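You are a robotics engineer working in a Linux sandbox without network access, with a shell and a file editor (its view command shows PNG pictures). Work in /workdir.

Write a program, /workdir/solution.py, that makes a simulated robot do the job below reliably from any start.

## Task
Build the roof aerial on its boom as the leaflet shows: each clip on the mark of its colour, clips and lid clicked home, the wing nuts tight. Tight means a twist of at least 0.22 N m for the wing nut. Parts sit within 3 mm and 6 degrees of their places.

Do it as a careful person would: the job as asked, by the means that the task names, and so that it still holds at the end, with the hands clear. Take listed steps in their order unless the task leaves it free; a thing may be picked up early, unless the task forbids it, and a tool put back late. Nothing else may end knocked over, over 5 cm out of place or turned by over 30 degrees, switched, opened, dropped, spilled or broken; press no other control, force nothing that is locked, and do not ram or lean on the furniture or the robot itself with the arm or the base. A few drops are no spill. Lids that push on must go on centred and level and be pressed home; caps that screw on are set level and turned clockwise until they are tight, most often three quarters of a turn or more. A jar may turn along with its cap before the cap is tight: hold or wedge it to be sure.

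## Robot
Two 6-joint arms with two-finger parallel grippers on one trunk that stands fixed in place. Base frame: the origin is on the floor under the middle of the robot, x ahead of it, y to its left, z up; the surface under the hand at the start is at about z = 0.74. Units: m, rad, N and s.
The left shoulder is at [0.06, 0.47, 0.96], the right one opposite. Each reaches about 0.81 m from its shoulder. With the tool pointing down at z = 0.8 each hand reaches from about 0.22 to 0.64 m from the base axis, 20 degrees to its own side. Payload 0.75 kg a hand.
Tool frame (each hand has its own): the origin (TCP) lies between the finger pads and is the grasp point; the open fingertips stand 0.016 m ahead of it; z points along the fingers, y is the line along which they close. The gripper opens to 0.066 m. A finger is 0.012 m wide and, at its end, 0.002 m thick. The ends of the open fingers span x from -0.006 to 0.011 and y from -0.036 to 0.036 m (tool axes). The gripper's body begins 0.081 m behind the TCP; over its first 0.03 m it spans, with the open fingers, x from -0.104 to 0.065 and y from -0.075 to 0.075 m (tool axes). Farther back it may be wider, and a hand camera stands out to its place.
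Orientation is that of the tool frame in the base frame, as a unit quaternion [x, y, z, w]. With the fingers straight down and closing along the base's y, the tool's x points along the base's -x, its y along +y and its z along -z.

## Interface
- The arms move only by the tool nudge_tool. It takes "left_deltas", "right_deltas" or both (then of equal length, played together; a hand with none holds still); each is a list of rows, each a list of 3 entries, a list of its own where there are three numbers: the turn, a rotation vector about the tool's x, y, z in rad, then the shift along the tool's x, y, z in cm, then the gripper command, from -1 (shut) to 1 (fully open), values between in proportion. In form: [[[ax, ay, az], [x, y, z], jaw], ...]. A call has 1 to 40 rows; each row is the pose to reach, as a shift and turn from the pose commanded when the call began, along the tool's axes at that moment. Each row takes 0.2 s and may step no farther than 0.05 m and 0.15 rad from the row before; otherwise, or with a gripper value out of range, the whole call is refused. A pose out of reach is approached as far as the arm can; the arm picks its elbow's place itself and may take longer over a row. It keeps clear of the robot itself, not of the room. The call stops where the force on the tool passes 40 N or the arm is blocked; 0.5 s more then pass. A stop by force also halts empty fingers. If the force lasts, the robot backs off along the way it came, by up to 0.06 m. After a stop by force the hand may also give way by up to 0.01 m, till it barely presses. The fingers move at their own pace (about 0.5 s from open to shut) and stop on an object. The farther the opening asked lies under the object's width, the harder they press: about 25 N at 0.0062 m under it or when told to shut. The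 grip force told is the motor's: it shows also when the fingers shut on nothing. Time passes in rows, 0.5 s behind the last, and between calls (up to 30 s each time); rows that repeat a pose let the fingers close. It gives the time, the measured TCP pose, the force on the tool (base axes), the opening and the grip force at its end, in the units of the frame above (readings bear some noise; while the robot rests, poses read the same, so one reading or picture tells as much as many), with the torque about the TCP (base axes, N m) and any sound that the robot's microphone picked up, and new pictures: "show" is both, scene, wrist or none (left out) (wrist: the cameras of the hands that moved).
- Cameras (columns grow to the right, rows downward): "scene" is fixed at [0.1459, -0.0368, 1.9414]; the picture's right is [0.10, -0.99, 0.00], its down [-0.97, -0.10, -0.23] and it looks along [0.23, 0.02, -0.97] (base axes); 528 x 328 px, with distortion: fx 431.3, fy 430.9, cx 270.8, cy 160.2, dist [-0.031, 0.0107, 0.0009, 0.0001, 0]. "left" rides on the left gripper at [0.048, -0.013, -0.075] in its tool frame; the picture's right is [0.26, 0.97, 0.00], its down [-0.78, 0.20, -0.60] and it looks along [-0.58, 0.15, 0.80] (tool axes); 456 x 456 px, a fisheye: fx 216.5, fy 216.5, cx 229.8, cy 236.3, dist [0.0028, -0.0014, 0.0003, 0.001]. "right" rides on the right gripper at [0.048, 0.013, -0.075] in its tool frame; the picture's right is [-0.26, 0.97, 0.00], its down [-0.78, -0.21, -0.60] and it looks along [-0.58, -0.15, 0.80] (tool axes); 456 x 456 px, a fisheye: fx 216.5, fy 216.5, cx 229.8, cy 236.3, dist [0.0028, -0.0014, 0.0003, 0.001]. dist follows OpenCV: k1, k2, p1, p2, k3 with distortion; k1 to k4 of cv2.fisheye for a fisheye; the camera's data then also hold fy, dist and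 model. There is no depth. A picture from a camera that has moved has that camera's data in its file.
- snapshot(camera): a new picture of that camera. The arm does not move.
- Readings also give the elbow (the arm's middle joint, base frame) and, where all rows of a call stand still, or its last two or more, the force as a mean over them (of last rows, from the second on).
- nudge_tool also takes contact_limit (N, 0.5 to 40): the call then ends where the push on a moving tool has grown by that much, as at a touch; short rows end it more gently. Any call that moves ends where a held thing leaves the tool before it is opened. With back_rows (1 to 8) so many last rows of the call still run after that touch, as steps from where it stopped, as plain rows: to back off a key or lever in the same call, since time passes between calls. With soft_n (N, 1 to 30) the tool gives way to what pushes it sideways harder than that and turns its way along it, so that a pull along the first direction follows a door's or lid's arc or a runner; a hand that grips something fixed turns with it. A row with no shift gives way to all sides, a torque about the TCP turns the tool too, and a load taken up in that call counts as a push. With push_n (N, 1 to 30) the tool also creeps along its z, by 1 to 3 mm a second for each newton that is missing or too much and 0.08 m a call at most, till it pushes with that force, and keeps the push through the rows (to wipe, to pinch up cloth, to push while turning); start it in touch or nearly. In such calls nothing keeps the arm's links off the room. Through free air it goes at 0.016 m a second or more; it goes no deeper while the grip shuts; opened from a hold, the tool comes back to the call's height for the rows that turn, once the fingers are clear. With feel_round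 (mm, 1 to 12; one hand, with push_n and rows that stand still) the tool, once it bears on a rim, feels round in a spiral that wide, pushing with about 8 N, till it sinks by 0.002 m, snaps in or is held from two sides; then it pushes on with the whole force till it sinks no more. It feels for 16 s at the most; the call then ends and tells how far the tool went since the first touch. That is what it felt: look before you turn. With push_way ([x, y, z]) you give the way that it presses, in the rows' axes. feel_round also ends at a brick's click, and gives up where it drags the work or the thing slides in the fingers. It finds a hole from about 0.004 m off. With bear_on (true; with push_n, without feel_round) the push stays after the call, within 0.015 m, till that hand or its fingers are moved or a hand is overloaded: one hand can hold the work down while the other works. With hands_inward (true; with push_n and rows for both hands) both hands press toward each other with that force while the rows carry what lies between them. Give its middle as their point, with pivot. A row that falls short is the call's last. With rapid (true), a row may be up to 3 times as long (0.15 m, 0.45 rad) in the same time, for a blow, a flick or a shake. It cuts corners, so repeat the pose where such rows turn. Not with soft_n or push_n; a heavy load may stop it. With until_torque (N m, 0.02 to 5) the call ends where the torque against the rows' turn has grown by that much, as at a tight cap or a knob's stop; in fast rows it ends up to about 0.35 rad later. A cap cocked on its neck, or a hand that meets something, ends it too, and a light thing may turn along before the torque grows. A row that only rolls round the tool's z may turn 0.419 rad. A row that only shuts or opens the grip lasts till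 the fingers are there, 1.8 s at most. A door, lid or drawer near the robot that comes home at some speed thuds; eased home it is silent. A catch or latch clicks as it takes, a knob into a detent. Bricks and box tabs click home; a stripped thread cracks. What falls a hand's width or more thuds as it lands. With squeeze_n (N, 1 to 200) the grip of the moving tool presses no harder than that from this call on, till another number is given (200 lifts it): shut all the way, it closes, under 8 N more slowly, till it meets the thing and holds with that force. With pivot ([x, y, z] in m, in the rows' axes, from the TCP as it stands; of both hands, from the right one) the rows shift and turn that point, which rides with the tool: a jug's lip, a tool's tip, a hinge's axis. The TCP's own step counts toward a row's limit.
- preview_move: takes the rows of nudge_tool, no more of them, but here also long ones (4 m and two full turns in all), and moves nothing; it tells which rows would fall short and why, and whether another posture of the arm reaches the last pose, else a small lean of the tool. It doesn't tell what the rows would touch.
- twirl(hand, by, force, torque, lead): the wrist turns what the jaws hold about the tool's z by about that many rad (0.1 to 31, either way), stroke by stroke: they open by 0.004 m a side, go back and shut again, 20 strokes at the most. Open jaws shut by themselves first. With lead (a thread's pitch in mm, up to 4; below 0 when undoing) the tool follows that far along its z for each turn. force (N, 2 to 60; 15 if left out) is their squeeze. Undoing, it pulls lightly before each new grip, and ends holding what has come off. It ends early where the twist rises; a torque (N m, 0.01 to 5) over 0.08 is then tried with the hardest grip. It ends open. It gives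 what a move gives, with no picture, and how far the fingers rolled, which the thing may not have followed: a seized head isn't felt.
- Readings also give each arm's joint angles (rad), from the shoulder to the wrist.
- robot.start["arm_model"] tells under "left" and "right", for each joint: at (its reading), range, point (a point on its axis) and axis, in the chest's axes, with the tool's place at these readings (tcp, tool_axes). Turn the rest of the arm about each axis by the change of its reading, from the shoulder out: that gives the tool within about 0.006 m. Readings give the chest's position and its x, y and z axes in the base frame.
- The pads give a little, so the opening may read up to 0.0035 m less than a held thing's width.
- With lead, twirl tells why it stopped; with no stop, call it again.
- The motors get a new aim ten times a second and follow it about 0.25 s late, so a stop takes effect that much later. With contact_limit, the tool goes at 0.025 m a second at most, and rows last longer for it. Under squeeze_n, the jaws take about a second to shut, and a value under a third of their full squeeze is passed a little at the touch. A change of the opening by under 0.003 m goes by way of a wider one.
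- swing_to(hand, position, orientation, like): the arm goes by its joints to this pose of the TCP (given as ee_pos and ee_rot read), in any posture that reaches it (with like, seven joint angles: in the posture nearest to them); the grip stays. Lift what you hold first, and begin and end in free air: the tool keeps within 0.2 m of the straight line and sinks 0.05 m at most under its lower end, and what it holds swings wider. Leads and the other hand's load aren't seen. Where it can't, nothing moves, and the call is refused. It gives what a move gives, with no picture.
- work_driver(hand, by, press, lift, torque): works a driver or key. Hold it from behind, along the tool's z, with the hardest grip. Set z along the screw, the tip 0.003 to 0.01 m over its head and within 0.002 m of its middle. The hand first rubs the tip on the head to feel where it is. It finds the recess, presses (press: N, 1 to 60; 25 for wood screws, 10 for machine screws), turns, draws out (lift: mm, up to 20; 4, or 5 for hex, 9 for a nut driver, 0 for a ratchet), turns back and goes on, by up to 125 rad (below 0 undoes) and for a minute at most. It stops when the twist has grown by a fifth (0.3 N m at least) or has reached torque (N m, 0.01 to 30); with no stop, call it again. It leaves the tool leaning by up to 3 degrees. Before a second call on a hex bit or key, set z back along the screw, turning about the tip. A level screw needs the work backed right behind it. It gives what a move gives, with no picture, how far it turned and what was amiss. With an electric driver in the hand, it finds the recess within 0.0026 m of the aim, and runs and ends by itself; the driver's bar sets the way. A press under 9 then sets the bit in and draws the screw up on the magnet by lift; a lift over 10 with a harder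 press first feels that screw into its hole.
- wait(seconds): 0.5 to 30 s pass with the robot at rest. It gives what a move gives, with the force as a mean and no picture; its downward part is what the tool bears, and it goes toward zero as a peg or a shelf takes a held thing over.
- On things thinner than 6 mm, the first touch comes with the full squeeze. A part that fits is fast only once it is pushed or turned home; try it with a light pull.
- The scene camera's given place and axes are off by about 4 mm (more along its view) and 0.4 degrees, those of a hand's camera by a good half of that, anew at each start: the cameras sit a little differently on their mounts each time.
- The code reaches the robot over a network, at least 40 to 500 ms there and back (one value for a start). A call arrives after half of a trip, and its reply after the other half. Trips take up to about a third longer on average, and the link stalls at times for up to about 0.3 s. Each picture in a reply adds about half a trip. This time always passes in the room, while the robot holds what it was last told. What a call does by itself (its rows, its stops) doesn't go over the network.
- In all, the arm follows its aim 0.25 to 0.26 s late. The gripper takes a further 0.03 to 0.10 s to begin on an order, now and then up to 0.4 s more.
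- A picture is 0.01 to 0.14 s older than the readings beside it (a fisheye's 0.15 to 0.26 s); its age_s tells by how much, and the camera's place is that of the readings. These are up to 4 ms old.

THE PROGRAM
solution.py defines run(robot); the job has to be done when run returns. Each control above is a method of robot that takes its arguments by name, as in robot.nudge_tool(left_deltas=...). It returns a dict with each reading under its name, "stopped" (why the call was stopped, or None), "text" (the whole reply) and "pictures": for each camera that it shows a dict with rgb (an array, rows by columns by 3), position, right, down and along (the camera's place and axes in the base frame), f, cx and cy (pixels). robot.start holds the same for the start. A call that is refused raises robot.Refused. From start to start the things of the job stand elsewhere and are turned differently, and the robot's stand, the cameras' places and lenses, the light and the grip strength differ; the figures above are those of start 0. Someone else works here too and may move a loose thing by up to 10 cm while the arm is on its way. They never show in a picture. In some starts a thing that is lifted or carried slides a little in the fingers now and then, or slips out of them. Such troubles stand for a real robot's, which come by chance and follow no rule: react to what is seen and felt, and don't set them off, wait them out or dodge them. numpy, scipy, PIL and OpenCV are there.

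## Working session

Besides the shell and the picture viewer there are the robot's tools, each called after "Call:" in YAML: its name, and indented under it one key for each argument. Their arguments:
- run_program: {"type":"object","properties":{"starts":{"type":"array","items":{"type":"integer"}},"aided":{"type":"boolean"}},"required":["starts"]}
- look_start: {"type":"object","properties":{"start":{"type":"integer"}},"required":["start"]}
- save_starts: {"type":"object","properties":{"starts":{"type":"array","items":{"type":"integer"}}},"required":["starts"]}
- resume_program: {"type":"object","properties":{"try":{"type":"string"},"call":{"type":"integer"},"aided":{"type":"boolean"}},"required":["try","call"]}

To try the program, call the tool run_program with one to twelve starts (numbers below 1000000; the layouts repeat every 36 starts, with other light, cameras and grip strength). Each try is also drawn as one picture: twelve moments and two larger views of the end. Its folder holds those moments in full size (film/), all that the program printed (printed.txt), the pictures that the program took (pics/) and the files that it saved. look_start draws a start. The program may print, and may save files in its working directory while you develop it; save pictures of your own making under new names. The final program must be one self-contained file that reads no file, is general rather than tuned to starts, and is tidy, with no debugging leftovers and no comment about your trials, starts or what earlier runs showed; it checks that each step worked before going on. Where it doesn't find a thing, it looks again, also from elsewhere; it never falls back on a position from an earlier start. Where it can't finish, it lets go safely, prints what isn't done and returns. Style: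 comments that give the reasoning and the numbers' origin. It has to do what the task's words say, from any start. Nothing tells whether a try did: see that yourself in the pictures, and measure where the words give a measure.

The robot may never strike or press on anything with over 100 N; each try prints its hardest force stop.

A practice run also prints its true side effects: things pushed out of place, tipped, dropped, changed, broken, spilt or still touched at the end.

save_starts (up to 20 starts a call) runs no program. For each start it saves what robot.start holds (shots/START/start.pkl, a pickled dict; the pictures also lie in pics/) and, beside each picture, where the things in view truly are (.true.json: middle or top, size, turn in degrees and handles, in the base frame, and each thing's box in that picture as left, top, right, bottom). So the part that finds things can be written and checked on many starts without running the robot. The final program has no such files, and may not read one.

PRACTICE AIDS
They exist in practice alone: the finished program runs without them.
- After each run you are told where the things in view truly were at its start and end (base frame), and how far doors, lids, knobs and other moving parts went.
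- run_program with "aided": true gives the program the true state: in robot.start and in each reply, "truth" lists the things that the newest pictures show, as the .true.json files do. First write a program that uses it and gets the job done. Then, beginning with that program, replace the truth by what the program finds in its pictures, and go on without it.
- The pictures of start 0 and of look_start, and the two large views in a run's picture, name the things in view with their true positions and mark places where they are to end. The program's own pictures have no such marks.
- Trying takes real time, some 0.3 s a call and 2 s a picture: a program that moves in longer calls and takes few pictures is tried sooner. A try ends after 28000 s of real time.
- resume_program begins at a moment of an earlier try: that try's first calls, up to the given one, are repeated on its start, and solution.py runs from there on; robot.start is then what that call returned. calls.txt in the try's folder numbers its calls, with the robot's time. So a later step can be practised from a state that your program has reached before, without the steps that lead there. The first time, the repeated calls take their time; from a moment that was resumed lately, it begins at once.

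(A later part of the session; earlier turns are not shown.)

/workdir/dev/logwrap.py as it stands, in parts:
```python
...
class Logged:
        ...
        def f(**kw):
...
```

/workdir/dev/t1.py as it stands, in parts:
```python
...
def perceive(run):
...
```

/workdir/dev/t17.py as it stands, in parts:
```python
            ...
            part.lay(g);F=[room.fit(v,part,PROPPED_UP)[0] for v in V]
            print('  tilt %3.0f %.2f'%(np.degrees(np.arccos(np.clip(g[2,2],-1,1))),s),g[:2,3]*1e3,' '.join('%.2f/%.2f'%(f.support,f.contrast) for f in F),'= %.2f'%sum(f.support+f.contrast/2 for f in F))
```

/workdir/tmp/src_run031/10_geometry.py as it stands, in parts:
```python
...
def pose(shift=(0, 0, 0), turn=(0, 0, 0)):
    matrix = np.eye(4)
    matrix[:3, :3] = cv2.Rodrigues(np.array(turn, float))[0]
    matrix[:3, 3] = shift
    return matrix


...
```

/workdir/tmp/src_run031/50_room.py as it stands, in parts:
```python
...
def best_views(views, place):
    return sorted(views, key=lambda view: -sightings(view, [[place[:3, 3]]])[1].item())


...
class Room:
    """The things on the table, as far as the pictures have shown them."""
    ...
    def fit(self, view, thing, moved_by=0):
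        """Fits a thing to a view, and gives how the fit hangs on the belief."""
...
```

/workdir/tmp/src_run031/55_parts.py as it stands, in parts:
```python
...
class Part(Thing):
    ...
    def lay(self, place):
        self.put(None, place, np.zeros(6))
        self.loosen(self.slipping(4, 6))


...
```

```bash
cd /workdir && cat src/50_room.py; cat dev/t1.py
```

```text
# ---------------------------------------------------------------- the table and its things

CELL = 2 * MM
GRID = np.moveaxis(np.mgrid[0.15:0.95:CELL, -0.85:0.95:CELL], 0, -1)
UPRIGHT = np.eye(4)
PROPPED_UP = doubt(3, 8)
TRUNK_FRONT, TRUNK_HEIGHT = 0.195, 0.17


def cells(points):
    """Index into maps of the table; points beyond it get its border."""
    counts = [np.rint((points[..., axis] - GRID[0, 0, axis]) / CELL) for axis in (0, 1)]
    return tuple(count.clip(0, size - 1).astype(int) for count, size in zip(counts, GRID.shape))


def widened(image, by):
    size = 2 * round(by / CELL) + 1
    return cv2.dilate(np.float32(image), cv2.getStructuringElement(cv2.MORPH_ELLIPSE, (size, size)))


class Thing(Frame):
    def __init__(self, belief, name, solids):
        super().__init__(belief)
        self.name, self.shape = name, Shape(solids)
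        self.found = False
        sides = [pose(turn=np.radians(turn)) for turn in
                 ((0, 0, 0), (180, 0, 0), (90, 0, 0), (-90, 0, 0), (0, 90, 0), (0, -90, 0))]
        self.skin = np.vstack([apply(inv(side), self.top_view(side)[0]) for side in sides])

    @property
    def surface(self):
        return apply(self.pose, self.skin)

    def top_view(self, lean):
        """Points 1.3 mm apart on its upper side when it lies so, and their paints."""
        corners = apply(lean, self.shape.starts)
        low, high, eye = corners.min(0) + 0.1 * MM, corners.max(0), np.array([0, 0, 50])
        rays = np.mgrid[low[0]:high[0]:1.3 * MM, low[1]:high[1]:1.3 * MM, 0:1].reshape(3, -1).T
        rays -= eye
        ranges, paints, _ = cast([(self.shape, pose(-eye) @ lean)], rays)
        hit = np.isfinite(ranges)
        return eye + rays[hit] * ranges[hit, None], paints[hit]


def stencils(top, paints):
    """A mask for each paint of a top view, and one for the ring of table around it."""
    half = int(norm(top[:, :2], axis=1).max() / CELL) + 8
    index = np.rint(top[:, :2] / CELL).astype(int) + half
    masks = {paint: np.zeros((2 * half + 1,) * 2, np.float32) for paint in set(paints)}
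    for paint, mask in masks.items():
        mask[tuple(index[paints == paint].T)] = 1
    whole = sum(masks.values()) > 0
    masks['table'] = widened(whole, 12 * MM) - widened(whole, 6 * MM)
    return {paint: mask / mask.sum() for paint, mask in masks.items()}


def camera_pose(view):
    return view.arm.hand.pose_at(view.angles) @ view.arm.camera.local


def sightings(view, points):
    """The pixels of a map of points, and their worth: slanting looks smear and hide things."""
    camera = np.float32(camera_pose(view))
    rays = np.float32(points) - camera[:3, 3]
    pixels = view.project(rays @ camera[:3, :3])
    steepness = rays[..., 2] ** 2 / (rays ** 2 @ np.ones(3, np.float32))
    return pixels, sample(view.unhidden, pixels) * steepness ** 6


def best_views(views, place):
    return sorted(views, key=lambda view: -sightings(view, [[place[:3, 3]]])[1].item())


def plan_view(views, paint, height, ground=GRID, masks=None):
    """How much the level at this height looks like the paint, seen from above."""
    total, weights = np.zeros(ground.shape[:2], np.float32), 1e-3
    level = np.insert(ground, 2, TABLE + height, -1)
    for view in views:
        pixels, weight = sightings(view, level)
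        if masks:
            weight *= sample(masks[view], pixels)
        total, weights = total + weight * sample(view.likeness(paint), pixels), weights + weight
    return total / weights


class Room:
    """The things on the table, as far as the pictures have shown them."""

    def __init__(self, belief, parts):
        self.belief, self.parts = belief, parts
        self.boom = Thing(belief, 'boom', boom_solids() + cradle_solids())
        self.bench = np.zeros(GRID.shape[:2], bool)
        self.standing = np.zeros(GRID.shape[:2], np.float32)
        self.overhanging = np.float32(GRID[..., 0] < TRUNK_FRONT) * TRUNK_HEIGHT

    def things(self, but=None):
        return [thing for thing in [self.boom] + self.parts if thing.found and thing is not but]

    def taken(self, margin, but=None):
        """A map of the cells that the known things cover."""
        covered = np.zeros(GRID.shape[:2])
        for thing in self.things(but):
            covered[cells(thing.surface)] = 1
        return widened(covered, margin) > 0

    def fit(self, view, thing, moved_by=0):
        """Fits a thing to a view, and gives how the fit hangs on the belief."""
        camera = view.arm.camera
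        view.arm.hand.read(view.angles)
        seen_from = inv(camera.pose)
        slopes = adjoint(inv(thing.pose)) @ (thing.slopes() - camera.slopes())
        others = [(other.shape, seen_from @ other.pose) for other in self.things(but=thing)]
        others.append((view.fingers, inv(camera.local)))
        # It searches wider than the filter believes, lest one bad fit lock out good ones.
        spread = 2 * self.belief.spread(slopes) + np.diag((2 * FIT_FLOOR) ** 2 + moved_by ** 2)
        return Fit(view, thing.shape, seen_from @ thing.pose, spread, others), slopes

    def observe(self, view, things, leeways=()):
        """Learns from where a view shows these things, and gives their fits."""
        fits = {}
        for thing in things:
            fits[thing], slopes = self.fit(view, thing)
            moved_by = np.zeros(6)
            for leeway in leeways:
                # A thing is taken to have moved only if that explains the picture clearly better.
                wider, _ = self.fit(view, thing, leeway)
                if wider.good and wider.score > (fits[thing].score + 0.1) * fits[thing].good:
                    fits[thing], moved_by = wider, leeway
            if fits[thing].good:
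                thing.loosen(moved_by)
                self.belief.learn(slopes, fits[thing])
        view.arm.hand.read(view.arm.angles)
        return fits

    def observe_fingers(self, arm, views):
        """The fingers' outline tells how the camera truly sits on the hand."""
        slopes = adjoint(inv(arm.hand.pose)) @ (arm.hand.slopes() - arm.camera.slopes())

        def fit_fingers(view):
            ends = Shape(finger_solids(view.opening, FINGER_ENDS, 'black'))
            roots = Shape(finger_solids(view.opening, FINGER_COVER[1:], 'finger'))
            guess = inv(arm.camera.local)
            return Fit(view, ends, guess, 2 * self.belief.spread(slopes), [(roots, guess)])

        # The clearest view goes first, as it narrows the search in the others.
        own = [view for view in views if view.arm is arm]
        for view in sorted(own, key=lambda view: -fit_fingers(view).support)[:4]:
            if (fit := fit_fingers(view)).good:
                self.belief.learn(slopes, fit)

    def likely_places(self, thing, views, leans, count, ground=GRID, slack=0):
        """Scores and poses on the table whose top view looks like the thing, the best first."""
        free = np.float32(~self.taken(4 * MM, but=thing)[cells(ground)])
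        furniture = np.dstack([GRID, TABLE + self.standing])[self.standing > 0]
        known = np.vstack([furniture] + [other.surface for other in self.things(but=thing)])
        looks_like = functools.partial(plan_view, views, ground=ground, masks={
            view: view.past(apply(inv(camera_pose(view)), known)) for view in views})
        best, chosen, tried = np.zeros(free.shape), np.zeros(free.shape, int), []
        for lean in leans:
            top, paints = thing.top_view(lean)
            plans = {paint: looks_like(paint, top[paints == paint, 2].mean())
                     for paint in PAINTS.keys() & set(paints)}
            plans = {paint: widened(free * plan, slack) for paint, plan in plans.items()}
            table = np.maximum(looks_like('table', top[:, 2].mean()), 1 - free)
            # An upright part looks the same after half a turn.
            circle = 180 if abs(lean[2, 2]) > 0.99 and thing is not self.boom else 360
            for turn in map(about_z, np.arange(0, circle, 5) * DEGREE):
                masks = stencils(apply(turn, top), paints)
                shares = [np.maximum(cv2.filter2D(plan, -1, masks[paint] - masks['table']), 0.02)
                          for paint, plan in plans.items()]
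                score = np.prod(shares, axis=0) ** (1 / len(shares))
                score *= cv2.filter2D(table, -1, masks['table'])
                chosen[score > best] = len(tried)
                tried.append(turn @ lean)
                best = np.maximum(best, score)
        best[widened(self.standing, 10 * MM)[cells(ground)] > 0] = 0
        places = []
        while best.max() > 0.04 and len(places) < count:
            cell = np.unravel_index(best.argmax(), best.shape)
            places.append((best[cell], pose((*ground[cell], TABLE)) @ tried[chosen[cell]]))
            best[norm(ground - ground[cell], axis=-1) < 0.025] = 0
        return places

    def find_boom(self, views):
        """Finds the boom in single views, for only through it do the views come to agree."""
        boom, middle = self.boom, GRID[50:300, 200:700]
        guesses = [guess for view in views if abs(camera_pose(view)[1, 3]) < 0.22
                   for guess in self.likely_places(boom, [view], [UPRIGHT], 1, middle, 8 * MM)]
        for _, place in sorted(guesses, key=lambda guess: -guess[0]):
            boom.put(None, place, doubt((20, 20, 0.1), (0.05, 0.05, 4)))
            nearest = sorted(views, key=lambda view: apart(camera_pose(view), place))
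            boom.found = sum(self.observe(view, [boom])[boom].good for view in nearest) >= 4
            if boom.found:
                break
        return boom.found

    def find(self, part, views, guesses, leeways=()):
        """Takes the guess that fits the views best, if two views bear it out."""
        def merit(place, nearest):
            part.lay(place)
            fits = [self.fit(view, part, sum(leeways))[0] for view in nearest[:3]]
            # Nine falls in ten end upright and hardly any upside down, so that counts too.
            return sum(fit.support + fit.contrast / 2 for fit in fits) + 0.2 * place[2, 2]

        part.found = False
        if guesses:
            merits = [3 * look + merit(place, best_views(views, place)) for look, place in guesses]
            _, place = guesses[np.argmax(merits)]
            nearest = best_views(views, place)[:4]
            if part.name == 'reflector':
                # Where it mirrors something dark its paint misleads, so edges must find its ends.
                places = [place @ pose((x, 0, 0)) for x in np.arange(-0.14, 0.15, 0.01)]
                merits = np.convolve([merit(place, nearest) for place in places], (1, 2, 3, 2, 1))
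                place = places[merits[2:-2].argmax()]
            part.lay(place)
            # Real parts score 1.1 and more, look-alikes 0.9 at the most.
            part.found = sum(self.observe(view, [part], leeways)[part].score > 1
                             for view in nearest) >= 2
        for view in views:
            view.arm.hand.read(view.arm.angles)
        return part.found

    def chart(self, views):
        """Maps the heights of all that is neither bare table nor part of the kit."""
        kit = np.vstack([thing.surface for thing in self.things()])
        beyond = np.maximum(kit[:, :2].min(0) - GRID, GRID - kit[:, :2].max(0))
        # Floor and walls may look like the table, so only the kit's own span is trusted.
        self.bench = (beyond < 0).all(-1)
        covered = (plan_view(views, 'table', 0) < 0.45) & ~self.taken(8 * MM)
        covered &= GRID[..., 0] > kit[:, 0].min()
        _, regions = cv2.connectedComponents(np.uint8(widened(covered, 4 * MM) == 0))
        bare = widened(regions == np.bincount(regions[self.bench])[1:].argmax() + 1, 4 * MM)
        # What is under 5 cm wide is but the smear of a part.
        covered = cv2.morphologyEx(1 - bare, cv2.MORPH_OPEN, np.ones((25, 25))) > 0
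        # A leaflet hides all behind it; it leans back by 20 degrees and is 0.28 m high.
        leaflets = np.logical_and.accumulate(covered[::-1])[::-1]
        slopes = np.minimum(leaflets.cumsum(0) * CELL / np.tan(20 * DEGREE), 0.29)
        # The rest is taken as high as the label feeder, whose narrower label juts 4 cm forward.
        boxes = 0.078 * (covered & ~leaflets)
        self.standing = np.float32(np.where(beyond[..., 1] > 0.13, 0.5, slopes + boxes))
        labels = cv2.erode(np.roll(np.float32(boxes), -round(0.04 / CELL), 0), np.ones((1, 7)))
        self.overhanging = np.maximum(self.overhanging, labels)


from rp import *
def views_of(run,job):
    V=[];arms=job.arms
    for n,k,o in arms[0].robot.L[1:]:
        if n=='snapshot':
            (h,p),=o['pictures'].items()
            if h!='scene':V.append(View(arms[h=='right'],p));V[-1].truth=o.get('truth',[])
        else:
            for a in arms:a.take_readings(o);a.hand.read(a.angles)
        if len(V)==16: break
    return V
def perceive(run):
    robot=Replay(run);job=Job(robot);room=job.room;V=views_of(run,job);T={}
    for v in V:
        for t in v.truth: T[t['name'],tuple(np.round(t['centre'],2))]=t
    T=list(T.values()) or truth0(int(run.split('start')[1])%36)
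    it=iter(V);solution.lookouts=lambda a:[np.eye(4) for v in V if v.arm is a];job.view_from=lambda *a:next(it)
    for a in job.arms:a.follow=lambda *a:0
    S=collections.defaultdict(list);ob=room.observe;lp=room.likely_places;H={}
    def observe(v,ths,*a):
        r=ob(v,ths,*a)
        for t,f in r.items():S[t].append((f.support,f.contrast))
        return r
    def likely(t,*a):
        r=lp(t,*a);H[t]=[s for s,_ in r];return r
    room.observe=observe;room.likely_places=likely
    t0=time.time();job.survey();b=room.boom
    pickle.dump({t.name:(S[t][-4:],H[t],t.found) for t in room.parts},open('/workdir/tmp/sv_%s.pk'%run,'wb'))
    def er(th):
        try: return err(th,T)-e
        except ValueError: return np.zeros(3)
    e=err(b,T);print(run,'%.0fs'%(time.time()-t0),e,[(th.name,th.found,er(th)) for th in room.parts if not th.found or (abs(er(th))>(6,6,6)).any()],flush=True)
    return job,V,T
if __name__=='__main__':
    for r in sys.argv[1:]: perceive(r)
```

```bash
cd /workdir && cat src/20_pictures.py src/30_belief.py
```

```text
# ---------------------------------------------------------------- pictures
# A pixel's tone is (brightness, red against blue, green against both), in logarithms and
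# counted from the table's tone, which takes out the light and the camera's colour cast.
# Each paint has its middle tone and its spread, sampled under many lights.

PAINTS = {
    'table': ((-0.1, 0.02, 0), (0.9, 0.17, 0.07)),
    'red': ((-0.3, 0.62, -0.43), (1.5, 0.55, 0.22)),
    'orange': ((0, 0.92, 0.07), (1.3, 0.52, 0.17)),
    'yellow': ((0.1, 0.80, 0.46), (1.3, 0.75, 0.26)),
    'green': ((-0.3, -0.58, 0.56), (1.4, 0.45, 0.30)),
    'blue': ((-0.3, -1.35, -0.09), (1.4, 0.55, 0.22)),
    'purple': ((-0.1, -0.70, -0.49), (1.4, 0.42, 0.27)),
    'white': ((0.6, -0.38, 0.01), (0.65, 0.20, 0.10)),
    'alloy': ((0.75, -0.50, 0), (0.65, 0.25, 0.10)),
    'chrome': ((0.6, -0.45, 0), (0.7, 0.25, 0.10)),
    'grey': ((0.3, -0.48, 0), (0.5, 0.20, 0.10)),
    'steel': ((0.2, -0.42, 0), (0.7, 0.25, 0.10)),
    'black': ((-0.8, -0.42, -0.01), (0.85, 0.27, 0.12)),
    'board': ((-0.5, -0.60, 0.36), (1.0, 0.35, 0.22)),
    'brass': ((0.15, 0.10, 0.21), (0.8, 0.42, 0.11)),
}
MIRRORS = ('alloy', 'brass')
WOOD_HUE = (0.51, 0.01)
IMAGE_CIRCLE = 230
FIT_FLOOR = doubt(0.3, 0.15)
EDGE_ERROR = 0.3 * MM


def sample(image, pixels, how=cv2.INTER_LINEAR):
    return cv2.remap(image, pixels.astype(np.float32), None, how)


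def cast(scene, rays):
    """Range, paint and normal of what camera rays hit among (shape, pose) pairs."""
    ranges = np.full(len(rays), np.inf)
    paints = np.full(len(rays), '', 'U8')
    normals = np.zeros((len(rays), 3))
    for shape, place in scene:
        chosen, reach, paint, normal = shape.cast(inv(place)[:3, 3], rays @ place[:3, :3])
        nearer = reach < ranges[chosen]
        chosen = chosen[nearer]
        ranges[chosen], paints[chosen] = reach[nearer], paint[nearer]
        normals[chosen] = normal[nearer] @ place[:3, :3].T
    return ranges, paints, normals


class View:
    """One picture of a hand's fisheye camera, with the readings that go with it."""

    def __init__(self, arm, picture):
        self.arm, self.angles, self.opening = arm, arm.angles, arm.opening
        self.focal = np.float32([picture['f'], picture['fy']])
        self.centre = np.float32([picture['cx'], picture['cy']])
        self.bulge = np.float32([*picture['dist'][::-1], 1])
        self.rgb = cv2.GaussianBlur(picture['rgb'].astype(np.float32), (0, 0), 0.6)
        self.fingers = Shape(finger_solids(self.opening, FINGER_COVER, 'finger'))
        red, green, blue = cv2.split(np.log(self.rgb + 8))
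        self.raw = cv2.merge([(red + green + blue) / 3, red - blue, green - (red + blue) / 2])
        arm.wood_hues.append(self.middle_tone(WOOD_HUE, (0.22, 0.12))[1:])

    def middle_tone(self, hue, spread):
        alike = (abs(self.raw[..., 1:] - hue) < spread).all(2)
        return np.median(self.raw[alike | ~alike.any()], axis=0)

    def tones(self):
        # The hue is pooled over the camera's pictures, as a tan wall may fill a single one.
        hue = np.median(self.arm.wood_hues, axis=0)
        return self.raw - np.r_[self.middle_tone(hue, (0.1, 0.04))[0], hue]

    def unhidden(self):
        """1 for the pixels that look past the fingers, else 0; cast at every fourth."""
        rows, columns = np.mgrid[2:self.rgb.shape[0]:4, 2:self.rgb.shape[1]:4]
        pixels = np.c_[columns.ravel(), rows.ravel()]
        ranges, _, _ = cast([(self.fingers, inv(self.arm.camera.local))], self.rays(pixels))
        free = np.float32(np.isinf(ranges) & self.shows(pixels)).reshape(rows.shape)
        return cv2.resize(cv2.erode(free, None), self.rgb.shape[1::-1])

    def past(self, points):
        """1 for the pixels that look past a cloud of points, else 0."""
        pixels, free = self.project(points), np.ones(self.rgb.shape[:2], np.float32)
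        free[tuple(pixels[self.shows(pixels), ::-1].astype(int).T)] = 0
        return cv2.erode(free, np.ones((7, 7)))

    def project(self, points):
        x, y, z = np.moveaxis(points, -1, 0)
        radius = np.hypot(x, y) + 1e-12
        angle = np.arctan2(radius, z)
        scale = angle * np.polyval(self.bulge, angle * angle) / radius
        return points[..., :2] * scale[..., None] * self.focal + self.centre

    def rays(self, pixels):
        flat = (pixels - self.centre) / self.focal
        angle = radius = norm(flat, axis=1) + 1e-12
        for _ in range(3):
            angle = radius / np.polyval(self.bulge, angle * angle)
        return np.c_[flat * (np.sin(angle) / radius)[:, None], np.cos(angle)]

    def shows(self, pixels):
        inside = ((pixels > 4) & (pixels < np.array(self.rgb.shape[1::-1]) - 5)).all(-1)
        return inside & (norm(pixels - self.centre, axis=-1) < IMAGE_CIRCLE)

    def likeness(self, paint):
        """From 0 to 1 for each pixel: how much it looks like the paint."""
        middle, spread = np.float32(PAINTS[paint])
        return 1 / (1 + (((self.tones - middle) / spread) ** 2 @ np.ones(3, np.float32)) ** 2)


class Outline:
    """Points on those edges of a shape that a view should show, with the paint each side."""

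    def __init__(self, view, shape, place, others):
        self.view = view
        points, steps, sharp = shape.edges(inv(place)[:3, 3])
        pixels = view.project(apply(place, points))
        along = view.project(apply(place, points + steps)) - pixels
        length = norm(along, axis=1) + 1e-9
        # A point every 2.5 pixels: nearer ones would only repeat each other.
        kept = (np.diff(np.cumsum(np.r_[0, length]) // 2.5) > 0) & view.shows(pixels)
        points, pixels, sharp = points[kept], pixels[kept], sharp[kept]
        across = (along / length[:, None])[kept, ::-1] * (1, -1)
        seen = apply(place, points)
        depth = norm(seen, axis=1)
        rays = np.vstack([seen / depth[:, None], view.rays(pixels - across),
                          view.rays(pixels + across)])
        ranges, paints, normals = cast([(shape, place)] + others, rays)
        ranges, paints = ranges.reshape(3, -1), paints.reshape(3, -1)[1:]
        normals = normals.reshape(3, -1, 3)[1:]
        hidden = ((ranges[0] < depth - 0.4 * MM) | (ranges.min(0) < depth - 6 * MM)
                  | (paints == 'finger').any(0))
        # The cradle looks like the table, and so do the metal flanks that mirror it.
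        paints[(paints == 'wood') | np.isin(paints, MIRRORS) & (normals @ place[:3, 2] < 0.3)] = ''
        creased = (normals.prod(0).sum(1) < 0.9) & ~np.isin(paints[0], ('', 'chrome'))
        kept = ~hidden & ((paints[0] != paints[1]) | creased)
        self.points, self.across, self.paints = points[kept], across[kept], paints[:, kept]
        # How wide a polished rod looks depends on the light, so its flanks count little.
        self.worth = np.where((self.paints == 'chrome').any(0) & ~sharp[kept], 0.08, 1)

    def pixels(self, place):
        return self.view.project(apply(place, self.points))

    def flow(self, place):
        """How each point moves in the picture for each component of a step of the shape."""
        moved = [self.pixels(nudged(place, 1e-6 * unit)) for unit in np.eye(6)]
        return np.stack(moved - self.pixels(place), -1) * 1e6

    def contrast(self, pixels, blur):
        """For each row of pixel places: how well the paints change there as drawn."""
        score, total = np.zeros(len(pixels)), 1e-9
        paints = sorted(PAINTS.keys() & set(self.paints.ravel()))
        for paint, worth in itertools.product(paints, np.unique(self.worth)):
            side = (self.paints[1] == paint) * 1 - (self.paints[0] == paint)
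            chosen = np.flatnonzero(side * (self.worth == worth))
            if len(chosen):
                # By the root of their number, so that small marks count beside long edges.
                weight = np.sqrt(worth * len(chosen))
                chosen = chosen[::len(chosen) // 100 + 1]
                image = cv2.GaussianBlur(self.view.likeness(paint), (0, 0), 0.7 * blur)
                inward = (self.across * side[:, None])[chosen] * (blur + 0.5)
                score += weight * (sample(image, pixels[:, chosen] + inward)
                                   - sample(image, pixels[:, chosen] - inward)).mean(1)
                total += weight
        return score / total

    def gaps(self, place, spread):
        """How far across each point the likeliest edge lies, and how strong that is."""
        offsets = np.arange(-np.ceil(2 * spread) - 1, np.ceil(2 * spread) + 1.1, 0.5)
        line = self.pixels(place)[:, None] + self.across[:, None] * offsets[:, None]
        along = self.across[:, None, ::-1] * (1, -1)
        profile = sum(sample(self.view.rgb, line + k * along, cv2.INTER_CUBIC) for k in (-1, 0, 1))
        slope = norm(profile[:, 2:] - profile[:, :-2], axis=2) / 3
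        before, here, after, offsets = slope[:, :-2], slope[:, 1:-1], slope[:, 2:], offsets[2:-2]
        peaks = np.where((here >= before) & (here >= after), here, 0)
        best = (np.minimum(peaks, 30) * np.exp(-0.5 * (offsets / spread) ** 2)).argmax(1)
        rows = np.arange(len(best))
        before, here, after = before[rows, best], peaks[rows, best], after[rows, best]
        summit = np.clip((before - after) / np.minimum(before - 2 * here + after, -1e-6), -1, 1)
        return offsets[best] + 0.25 * summit, here


def match_paints(outline, place, covariance):
    """Searches the likely poses, from coarse to fine, for the one whose paints fit best."""
    chance = np.random.default_rng(0)
    flow, stiffness = outline.flow(place), inv(covariance)
    best, spread = np.zeros(6), covariance
    for _ in range(6):
        sway = np.sqrt(np.einsum('nij,jk,nik->n', flow, spread, flow).mean())
        if sway < 1:
            break
        steps = best + chance.normal(size=(int(np.clip(200 * sway, 500, 5000)), 6)) @ (
            np.linalg.cholesky(spread).T)
        steps[0] = best
        turns = Rotation.from_rotvec(steps[:, 3:]).as_matrix()
        points = outline.points @ turns.transpose(0, 2, 1) + steps[:, None, :3]
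        score = outline.contrast(outline.view.project(apply(place, points)),
                                 np.clip(sway / 4, 1, 4))
        score *= np.exp(-0.01 * ((steps @ stiffness) * steps).sum(1))
        leaders = steps[np.argsort(-score)[:20]]
        best = leaders[0]
        spread = (leaders - best).T @ (leaders - best) / 40 + 0.02 * spread
    return nudged(place, best)


class Fit:
    """A shape's pose in the camera's frame, fitted to a view from an uncertain guess."""

    def __init__(self, view, shape, guess, covariance, others):
        self.support = self.contrast = 0
        # The few edges left of a shape that is mostly hidden would fit almost anywhere.
        span = view.focal[0] * norm(shape.high - shape.low) / norm(guess[:3, 3])
        enough = np.clip(0.6 * span, 15, 55)
        outline = Outline(view, shape, guess, others)
        self.hidden = len(outline.points) < enough
        if self.hidden:
            return
        place = match_paints(outline, guess, covariance)
        outline = Outline(view, shape, place, others)
        if len(outline.points) < 0.8 * enough:
            return
        stiffness = inv(covariance)
        for spread in (2, 1.5, 1, 1):
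            gaps, strength = outline.gaps(place, spread)
            slopes = np.einsum('ni,nij->nj', outline.across, outline.flow(place))
            step = step_between(guess, place)
            wanted = gaps + slopes @ step
            for _ in range(4):
                # Faint edges count less, and those far from the others' verdict hardly at all.
                weight = (np.minimum(strength / 12, 1) / (1 + (gaps / spread) ** 2) / spread) ** 2
                weight *= outline.worth
                self.information = slopes.T @ (slopes * weight[:, None])
                self.pull = slopes.T @ (weight * wanted)
                step = np.linalg.solve(self.information + stiffness, self.pull)
                gaps = wanted - slopes @ step
            place = nudged(guess, step)
        # The drawings are good to about 0.5 mm, which is over a pixel from close by.
        slack = max(1, 0.5 * MM * view.focal[0] / norm(place[:3, 3]))
        self.support = np.average((abs(gaps) < slack) & (strength > 5), weights=outline.worth)
        self.contrast = outline.contrast(outline.pixels(place)[None], 1)[0]
        self.outline, self.place, self.step = outline, place, step

    @property
    def floor(self):
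        """The covariance that is left however sharp the edges are.

        Glare and blur make a shape look a little larger or smaller, and so nearer or farther.
        """
        points, worth = self.outline.points, self.outline.worth
        sight = np.average(points, 0, worth) - inv(self.place)[:3, 3]
        size = np.sqrt(np.cov(points.T, aweights=worth).trace())
        in_depth = np.r_[sight * EDGE_ERROR / size, 0, 0, 0]
        return np.diag(FIT_FLOOR ** 2) + np.outer(in_depth, in_depth)

    @property
    def score(self):
        return self.support + self.contrast

    @property
    def good(self):
        return self.support > 0.5 and self.contrast > 0.1 and self.score > 0.8


# ---------------------------------------------------------------- what is believed

class Belief:
    """A Kalman filter over the errors of both arms and the poses of all things."""

    def __init__(self):
        self.values, self.covariance = np.zeros(0), np.zeros((0, 0))

    def add(self, deviations):
        count = len(deviations)
        slot = slice(len(self.values), len(self.values) + count)
        self.values = np.pad(self.values, (0, count))
        self.covariance = np.pad(self.covariance, (0, count))
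        self.fade(slot, deviations)
        return slot

    def fade(self, slot, deviations, kept=0.0):
        """Forgets what was learnt about some values, all of it or all but a share."""
        self.values[slot] *= kept
        self.covariance[slot] *= kept
        self.covariance[:, slot] *= kept
        self.loosen(slot, np.sqrt(1 - kept ** 2) * np.array(deviations))

    def loosen(self, slot, deviations):
        self.covariance[slot, slot] += np.diag(np.square(deviations))

    def spread(self, slopes):
        return slopes @ self.covariance @ slopes.T

    def learn(self, slopes, fit):
        spread = self.spread(slopes) + fit.floor
        gain = self.covariance @ slopes.T @ inv(np.eye(6) + fit.information @ spread)
        self.values += gain @ fit.pull
        self.covariance -= gain @ fit.information @ (slopes @ self.covariance)
        self.covariance = (self.covariance + self.covariance.T) / 2


class Frame:
    """An uncertain pose that rides on another frame, on a hand or on the room (None)."""

    def __init__(self, belief):
        self.belief, self.slot = belief, belief.add(np.zeros(6))
        self.carrier, self.anchor = None, np.eye(4)

    def put(self, carrier, anchor, deviations):
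        self.carrier, self.anchor = carrier, anchor
        self.belief.fade(self.slot, deviations)

    def loosen(self, deviations):
        self.belief.loosen(self.slot, deviations)

    @property
    def local(self):
        return nudged(self.anchor, self.belief.values[self.slot])

    @property
    def pose(self):
        return self.carrier.pose @ self.local if self.carrier else self.local

    def slopes(self):
        """How the pose moves in the base frame with each value of the belief."""
        slopes = self.carrier.slopes() if self.carrier else np.zeros((6, len(self.belief.values)))
        slopes[:, self.slot] += adjoint(self.pose)
        return slopes


class TrueHand:
    """Where a hand truly is, given its joint readings and what is known of their errors."""

    # In rad for each joint, from pictures of known things: a fixed offset, bending under
    # the arm's weight, a rest that changes with the posture, and the encoders' steps.
    OFFSET = (0.015, 0.015, 0.015, 0.04, 0.04, 0.04)
    BENDING = (0, 0.01, 0.01, 0, 0.01, 0)
    WANDER = (0.001, 0.001, 0.0015, 0.003, 0.003, 0.003)
    ROUNDING = (0.0006,) * 6

    def __init__(self, belief, name, angles):
        self.belief, self.name, self.angles = belief, name, angles
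        self.offset, self.bending = belief.add(self.OFFSET), belief.add(self.BENDING)
        self.wander, self.rounding = belief.add(self.WANDER), belief.add(self.ROUNDING)
        self.mount = Frame(belief)
        self.mount.put(None, pose(shoulder(name)), doubt(4, 0.3))

    def read(self, angles):
        travel = norm(angles - self.angles)
        if travel > 0:
            self.belief.fade(self.wander, self.WANDER, kept=np.exp(-travel / 0.8))
            self.belief.fade(self.rounding, self.ROUNDING)
        self.angles = angles

    def errors(self, angles):
        values = self.belief.values
        return (values[self.offset] + values[self.bending] * joint_loads(angles)
                + values[self.wander] + values[self.rounding])

    @property
    def stand(self):
        return self.mount.pose @ inv(self.mount.anchor)

    def pose_at(self, angles):
        return self.stand @ tool_pose(self.name, angles + self.errors(angles))

    @property
    def pose(self):
        return self.pose_at(self.angles)

    def rough_angles(self, targets):
        return joint_angles(self.name, inv(self.stand) @ targets) - self.belief.values[self.offset]

    def angles_for(self, target):
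        """The readings at which the hand truly has the target pose."""
        true = joint_angles(self.name, inv(self.stand) @ target)
        return true - self.errors(true - self.errors(true))

    def slopes(self):
        slopes = self.mount.slopes()
        twists = joint_twists(self.name, self.angles + self.errors(self.angles))
        slopes[:, self.offset] = slopes[:, self.wander] = slopes[:, self.rounding] = twists
        slopes[:, self.bending] = twists * joint_loads(self.angles)
        return slopes
```

```bash
cd /workdir && cat > dev/t18.py <<'E'
from t1 import *
# reflector lengthwise merits in a survey
run=sys.argv[1]
orig=Room.find
def find(self,part,views,guesses,leeways=()):
    if part.name!='reflector': 
        raise SystemExit
    T=[t for v in views for t in v.truth if 'reflector' in t['name']]
    look,place=guesses[0]; print('guess',look,place[:3,3]*1e3,np.degrees(np.arctan2(place[1,0],place[0,0])),'true',T[0]['centre'],T[0]['yaw'])
    nearest=best_views(views,place)[:4]; print([views.index(v) for v in nearest])
    for x in np.arange(-.14,.15,.01):
        p=place@pose((x,0,0)); part.lay(p)
        F=[self.fit(v,part,0)[0] for v in nearest[:3]]
        print('%.2f'%x,(p[:2,3]*1e3).round(),' '.join('%.2f/%.2f'%(f.support,f.contrast) for f in F),'%.2f'%sum(f.support+f.contrast/2 for f in F))
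    r=orig(self,part,views,guesses,leeways); print(r,part.pose[:3,3]*1e3)
    if r: raise SystemExit
    return r
Room.find=find
perceive(run)
E
cd dev && time python3 t18.py 031_start99
```

```text
guess 0.8143826127052307 [508. 398. 740.] 0.0 true [0.513, 0.4, 0.75] -91.0
[7, 6, 1, 2]
-0.14 [368. 398.] 0.91/0.77 0.86/0.71 0.49/0.40 3.21
-0.13 [378. 398.] 0.93/0.78 0.89/0.73 0.55/0.42 3.34
-0.12 [388. 398.] 0.92/0.80 0.95/0.75 0.58/0.43 3.44
-0.11 [398. 398.] 0.93/0.79 0.91/0.76 0.60/0.45 3.45
-0.10 [408. 398.] 0.94/0.80 0.92/0.76 0.64/0.48 3.51
-0.09 [418. 398.] 0.95/0.81 0.93/0.77 0.65/0.49 3.56
-0.08 [428. 398.] 0.94/0.70 0.92/0.66 0.67/0.51 3.46
-0.07 [438. 398.] 0.95/0.73 0.88/0.58 0.71/0.57 3.47
-0.06 [448. 398.] 0.91/0.65 0.82/0.54 0.73/0.60 3.35
-0.05 [458. 398.] 0.90/0.65 0.83/0.52 0.78/0.61 3.40
-0.04 [468. 398.] 0.91/0.68 0.88/0.54 0.85/0.62 3.56
-0.03 [478. 398.] 0.92/0.69 0.87/0.54 0.94/0.72 3.71
-0.02 [488. 398.] 0.91/0.66 0.91/0.68 1.00/0.81 3.89
-0.01 [498. 398.] 1.00/0.76 0.92/0.68 1.00/0.80 4.04
0.00 [508. 398.] 1.00/0.75 0.95/0.68 1.00/0.81 4.06
0.01 [518. 398.] 1.00/0.75 0.96/0.69 1.00/0.81 4.08
0.02 [528. 398.] 0.88/0.67 0.96/0.69 1.00/0.81 3.92
0.03 [538. 398.] 0.85/0.66 0.84/0.57 0.82/0.68 3.46
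0.04 [548. 398.] 0.83/0.66 0.84/0.57 0.83/0.66 3.46
0.05 [558. 398.] 0.82/0.64 0.77/0.53 0.84/0.66 3.34
0.06 [568. 398.] 0.81/0.64 0.79/0.51 0.80/0.63 3.29
0.07 [578. 398.] 0.80/0.63 0.74/0.51 0.78/0.61 3.19
0.08 [588. 398.] 0.79/0.59 0.73/0.50 0.78/0.61 3.14
0.09 [598. 398.] 0.78/0.62 0.72/0.52 0.75/0.59 3.11
0.10 [608. 398.] 0.73/0.55 0.71/0.50 0.71/0.56 2.95
0.11 [618. 398.] 0.67/0.54 0.67/0.47 0.68/0.53 2.80
0.12 [628. 398.] 0.66/0.52 0.63/0.47 0.70/0.51 2.75
0.13 [638. 398.] 0.64/0.50 0.64/0.46 0.67/0.52 2.68
0.14 [648. 398.] 0.61/0.48 0.62/0.41 0.63/0.43 2.53
0.15 [658. 398.] 0.60/0.45 0.62/0.41 0.66/0.41 2.53
True [508.6 397.8 740. ]
real	1m24.752s
user	1m22.143s
sys	0m2.116s
```

```bash
cd /workdir && for f in runs/02[57]_*/trace.txt runs/03[01]_*/trace.txt; do grep -A1 "== t.* reflector" $f | grep -i "look" | sed "s|^|${f:5:11} |" ; done | awk '{print $1,$3,$9,$10, $(NF-3),$(NF-2),$(NF-1),$NF}' | sort -k3 | head -14; echo; for f in runs/02[57]_*/trace.txt runs/03[01]_*/trace.txt; do grep -A1 " == t" $f | paste - - - | awk -v f=${f:5:11} '{print f, $0}' ; done | python3 -c "
import sys,re,numpy as np
for l in sys.stdin:
    m=re.search(r'== t\d+ (.*?) (left|right).*?(BADLOOK|look) free \S+ boom \S+ part (\S+) (\S+) true.*err \[([^\]]*)\]',l)
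    if m:
        e=np.array(m[6].split(),float)
        if m[3]=='look' and (float(m[4])<.78 or abs(e).max()>5) or m[3]=='BADLOOK': print(l[:11],m[1],m[3],m[4],m[5],e)
"
```

```text
030_start86 look 0.60 0.29 6.9 -5.9 0.4] 1/0
030_start86 look 0.64 0.30 [-19.3 2.7 0.4] 1/0
030_start86 look 0.65 0.28 9.8 -2.9 0.3] 1/0
030_start86 look 0.72 0.36 9.9 -2.2 0.3] 1/0
030_start86 look 0.75 0.37 9.6 -2.8 0.4] 1/0
030_start86 look 0.76 0.56 [-83.4 22.1 0.7] 1/0
031_start99 look 0.76 0.58 [-83.3 5.7 0.6] 0/0
030_start86 look 0.77 0.31 [-3.9 12.9 -1.8] 1/0
030_start86 look 0.82 0.52 12.2 -0.4 -13.1] 1/6
030_start86 look 0.84 0.56 [-87.8 2.7 0.7] 0/0
030_start86 look 0.86 0.45 12. -1.2 -11.4] 0/7
027_start58 look 0.97 0.39 [-0.3 1.2 1.3] -0/0
031_start86 look 0.97 0.60 [-3.9 -0. 0.4] -0/0
030_start81 look 0.98 0.60 [-0.7 -0.7 0.5] -1/0

025_start40 purple director BADLOOK 0.05 0.02 [12.8 84.1  5.6]
025_start40 lid look 0.67 0.32 [-1.8  0.   0.3]
025_start47 red director look 0.71 0.65 [-0.   0.3  0.6]
025_start48 strap BADLOOK 0.22 0.20 [ 8.2 54.8  0.7]
025_start53 green director look 0.74 0.56 [-0.2  0.1  0.7]
025_start53 blue director look 0.75 0.64 [-0.7  0.4  0.3]
025_start53 purple director BADLOOK 0.01 0.00 [ 17.5 -87.5   0.5]
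025_start53 lid look 0.77 0.51 [ 0.2 -0.8  0.3]
025_start53 wing nut 1 look 0.87 0.17 [ 0.   0.  -7.1]
025_start53 wing nut 1 look 0.79 0.18 [ 0.1  0.1 -7.1]
025_start54 yellow director look 0.71 0.36 [ 1.5 -2.   0.2]
025_start54 purple director look 0.77 0.52 [-1.3  0.9  0.4]
025_start54 lid BADLOOK 0.12 -0.00 [ 11.2 -50.5   0.7]
025_start54 lid BADLOOK 0.40 0.17 [ 0.6 -1.4  0.7]
027_start49 red director look 0.70 0.42 [-1.  -1.3  0.5]
027_start49 purple director look 0.72 0.43 [-0.9 -0.5  0.3]
027_start49 purple director look 0.70 0.57 [0.5 1.5 0.4]
027_start49 lid look 0.75 0.39 [-0.3  1.3  0.2]
027_start49 saddle look 0.67 0.54 [-0.4 -0.2  0.3]
027_start49 wing nut 3 look 0.75 0.37 [-2.3 -0.1 -0.3]
027_start56 blue director look 0.70 0.39 [-3.1  0.1  0.5]
027_start58 saddle look 0.90 0.58 [ 7.9 -1.9  0.2]
027_start58 saddle look 0.83 0.58 [ 7.1 -3.   0.2]
027_start60 wing nut 2 look 0.77 0.46 [ 0.2  0.4 -0.3]
027_start64 green director look 0.74 0.56 [-0.3 -0.2  0.4]
027_start64 blue director look 0.77 0.58 [ 0.1 -0.2  0.2]
027_start64 purple director look 0.75 0.53 [-0.8  0.4  0.3]
027_start64 red director look 0.75 0.52 [-0.6 -0.7  0.2]
027_start64 saddle look 0.76 0.61 [-0.2  0.5  0.1]
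027_start66 purple director look 0.74 0.66 [-0.3  0.1  0.3]
027_start66 white director look 0.70 0.33 [ 0.1 -1.7  0.1]
027_start66 wing nut 3 look 0.68 0.37 [ 6.8 -5.9 -0.3]
027_start66 wing nut 3 look 0.72 0.41 [ 1.5  1.3 -0.3]
027_start66 wing nut 3 look 0.52 0.36 [ 4.9 -1.4 -0.3]
027_start66 saddle look 0.71 0.59 [-0.7 -0.2 -0.4]
030_start66 yellow director BADLOOK 0.28 0.11 [71.5 -2.6  0.4]
030_start66 saddle look 0.74 0.59 [-1.3 -1.1 -0.2]
030_start75 orange director look 0.73 0.46 [0.3 1.2 0.3]
030_start75 wing nut 3 look 0.76 0.43 [-0.1 -0.6 -0.2]
030_start75 saddle look 0.61 0.65 [-1.2  0.3  0.3]
030_start78 yellow director look 0.71 0.42 [0.5 1.4 0.4]
030_start86 lid BADLOOK 0.33 0.14 [ 6.1 25.7  0.7]
030_start86 reflector look 0.84 0.56 [-87.8   2.7   0.7]
030_start86 reflector look 0.76 0.56 [-83.4  22.1   0.7]
030_start86 reflector look 0.77 0.31 [-3.9 12.9 -1.8]
030_start86 reflector look 0.64 0.30 [-19.3   2.7   0.4]
030_start86 reflector look 0.86 0.45 [ 12.   -1.2 -11.4]
030_start86 reflector look 0.82 0.52 [ 12.2  -0.4 -13.1]
030_start86 reflector look 0.60 0.29 [ 6.9 -5.9  0.4]
030_start86 reflector look 0.65 0.28 [ 9.8 -2.9  0.3]
030_start86 reflector look 0.72 0.36 [ 9.9 -2.2  0.3]
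030_start86 reflector look 0.75 0.37 [ 9.6 -2.8  0.4]
031_start86 white director BADLOOK 0.28 0.08 [-32.   59.    0.3]
031_start91 saddle look 0.77 0.56 [ 0.2 -1.3  0.1]
031_start95 wing nut 3 look 0.76 0.36 [-2.8  0.7 -0.5]
031_start98 orange director look 0.77 0.49 [-0.4  1.2  0.5]
031_start99 yellow director look 0.76 0.41 [0.5 0.7 0.6]
031_start99 purple director look 0.76 0.50 [ 4.3  1.  -0.1]
031_start99 purple director look 0.71 0.53 [-0.2  1.   0.1]
031_start99 white director look 0.77 0.44 [-1.8  0.7  0.4]
031_start99 reflector look 0.76 0.58 [-83.3   5.7   0.6]
```

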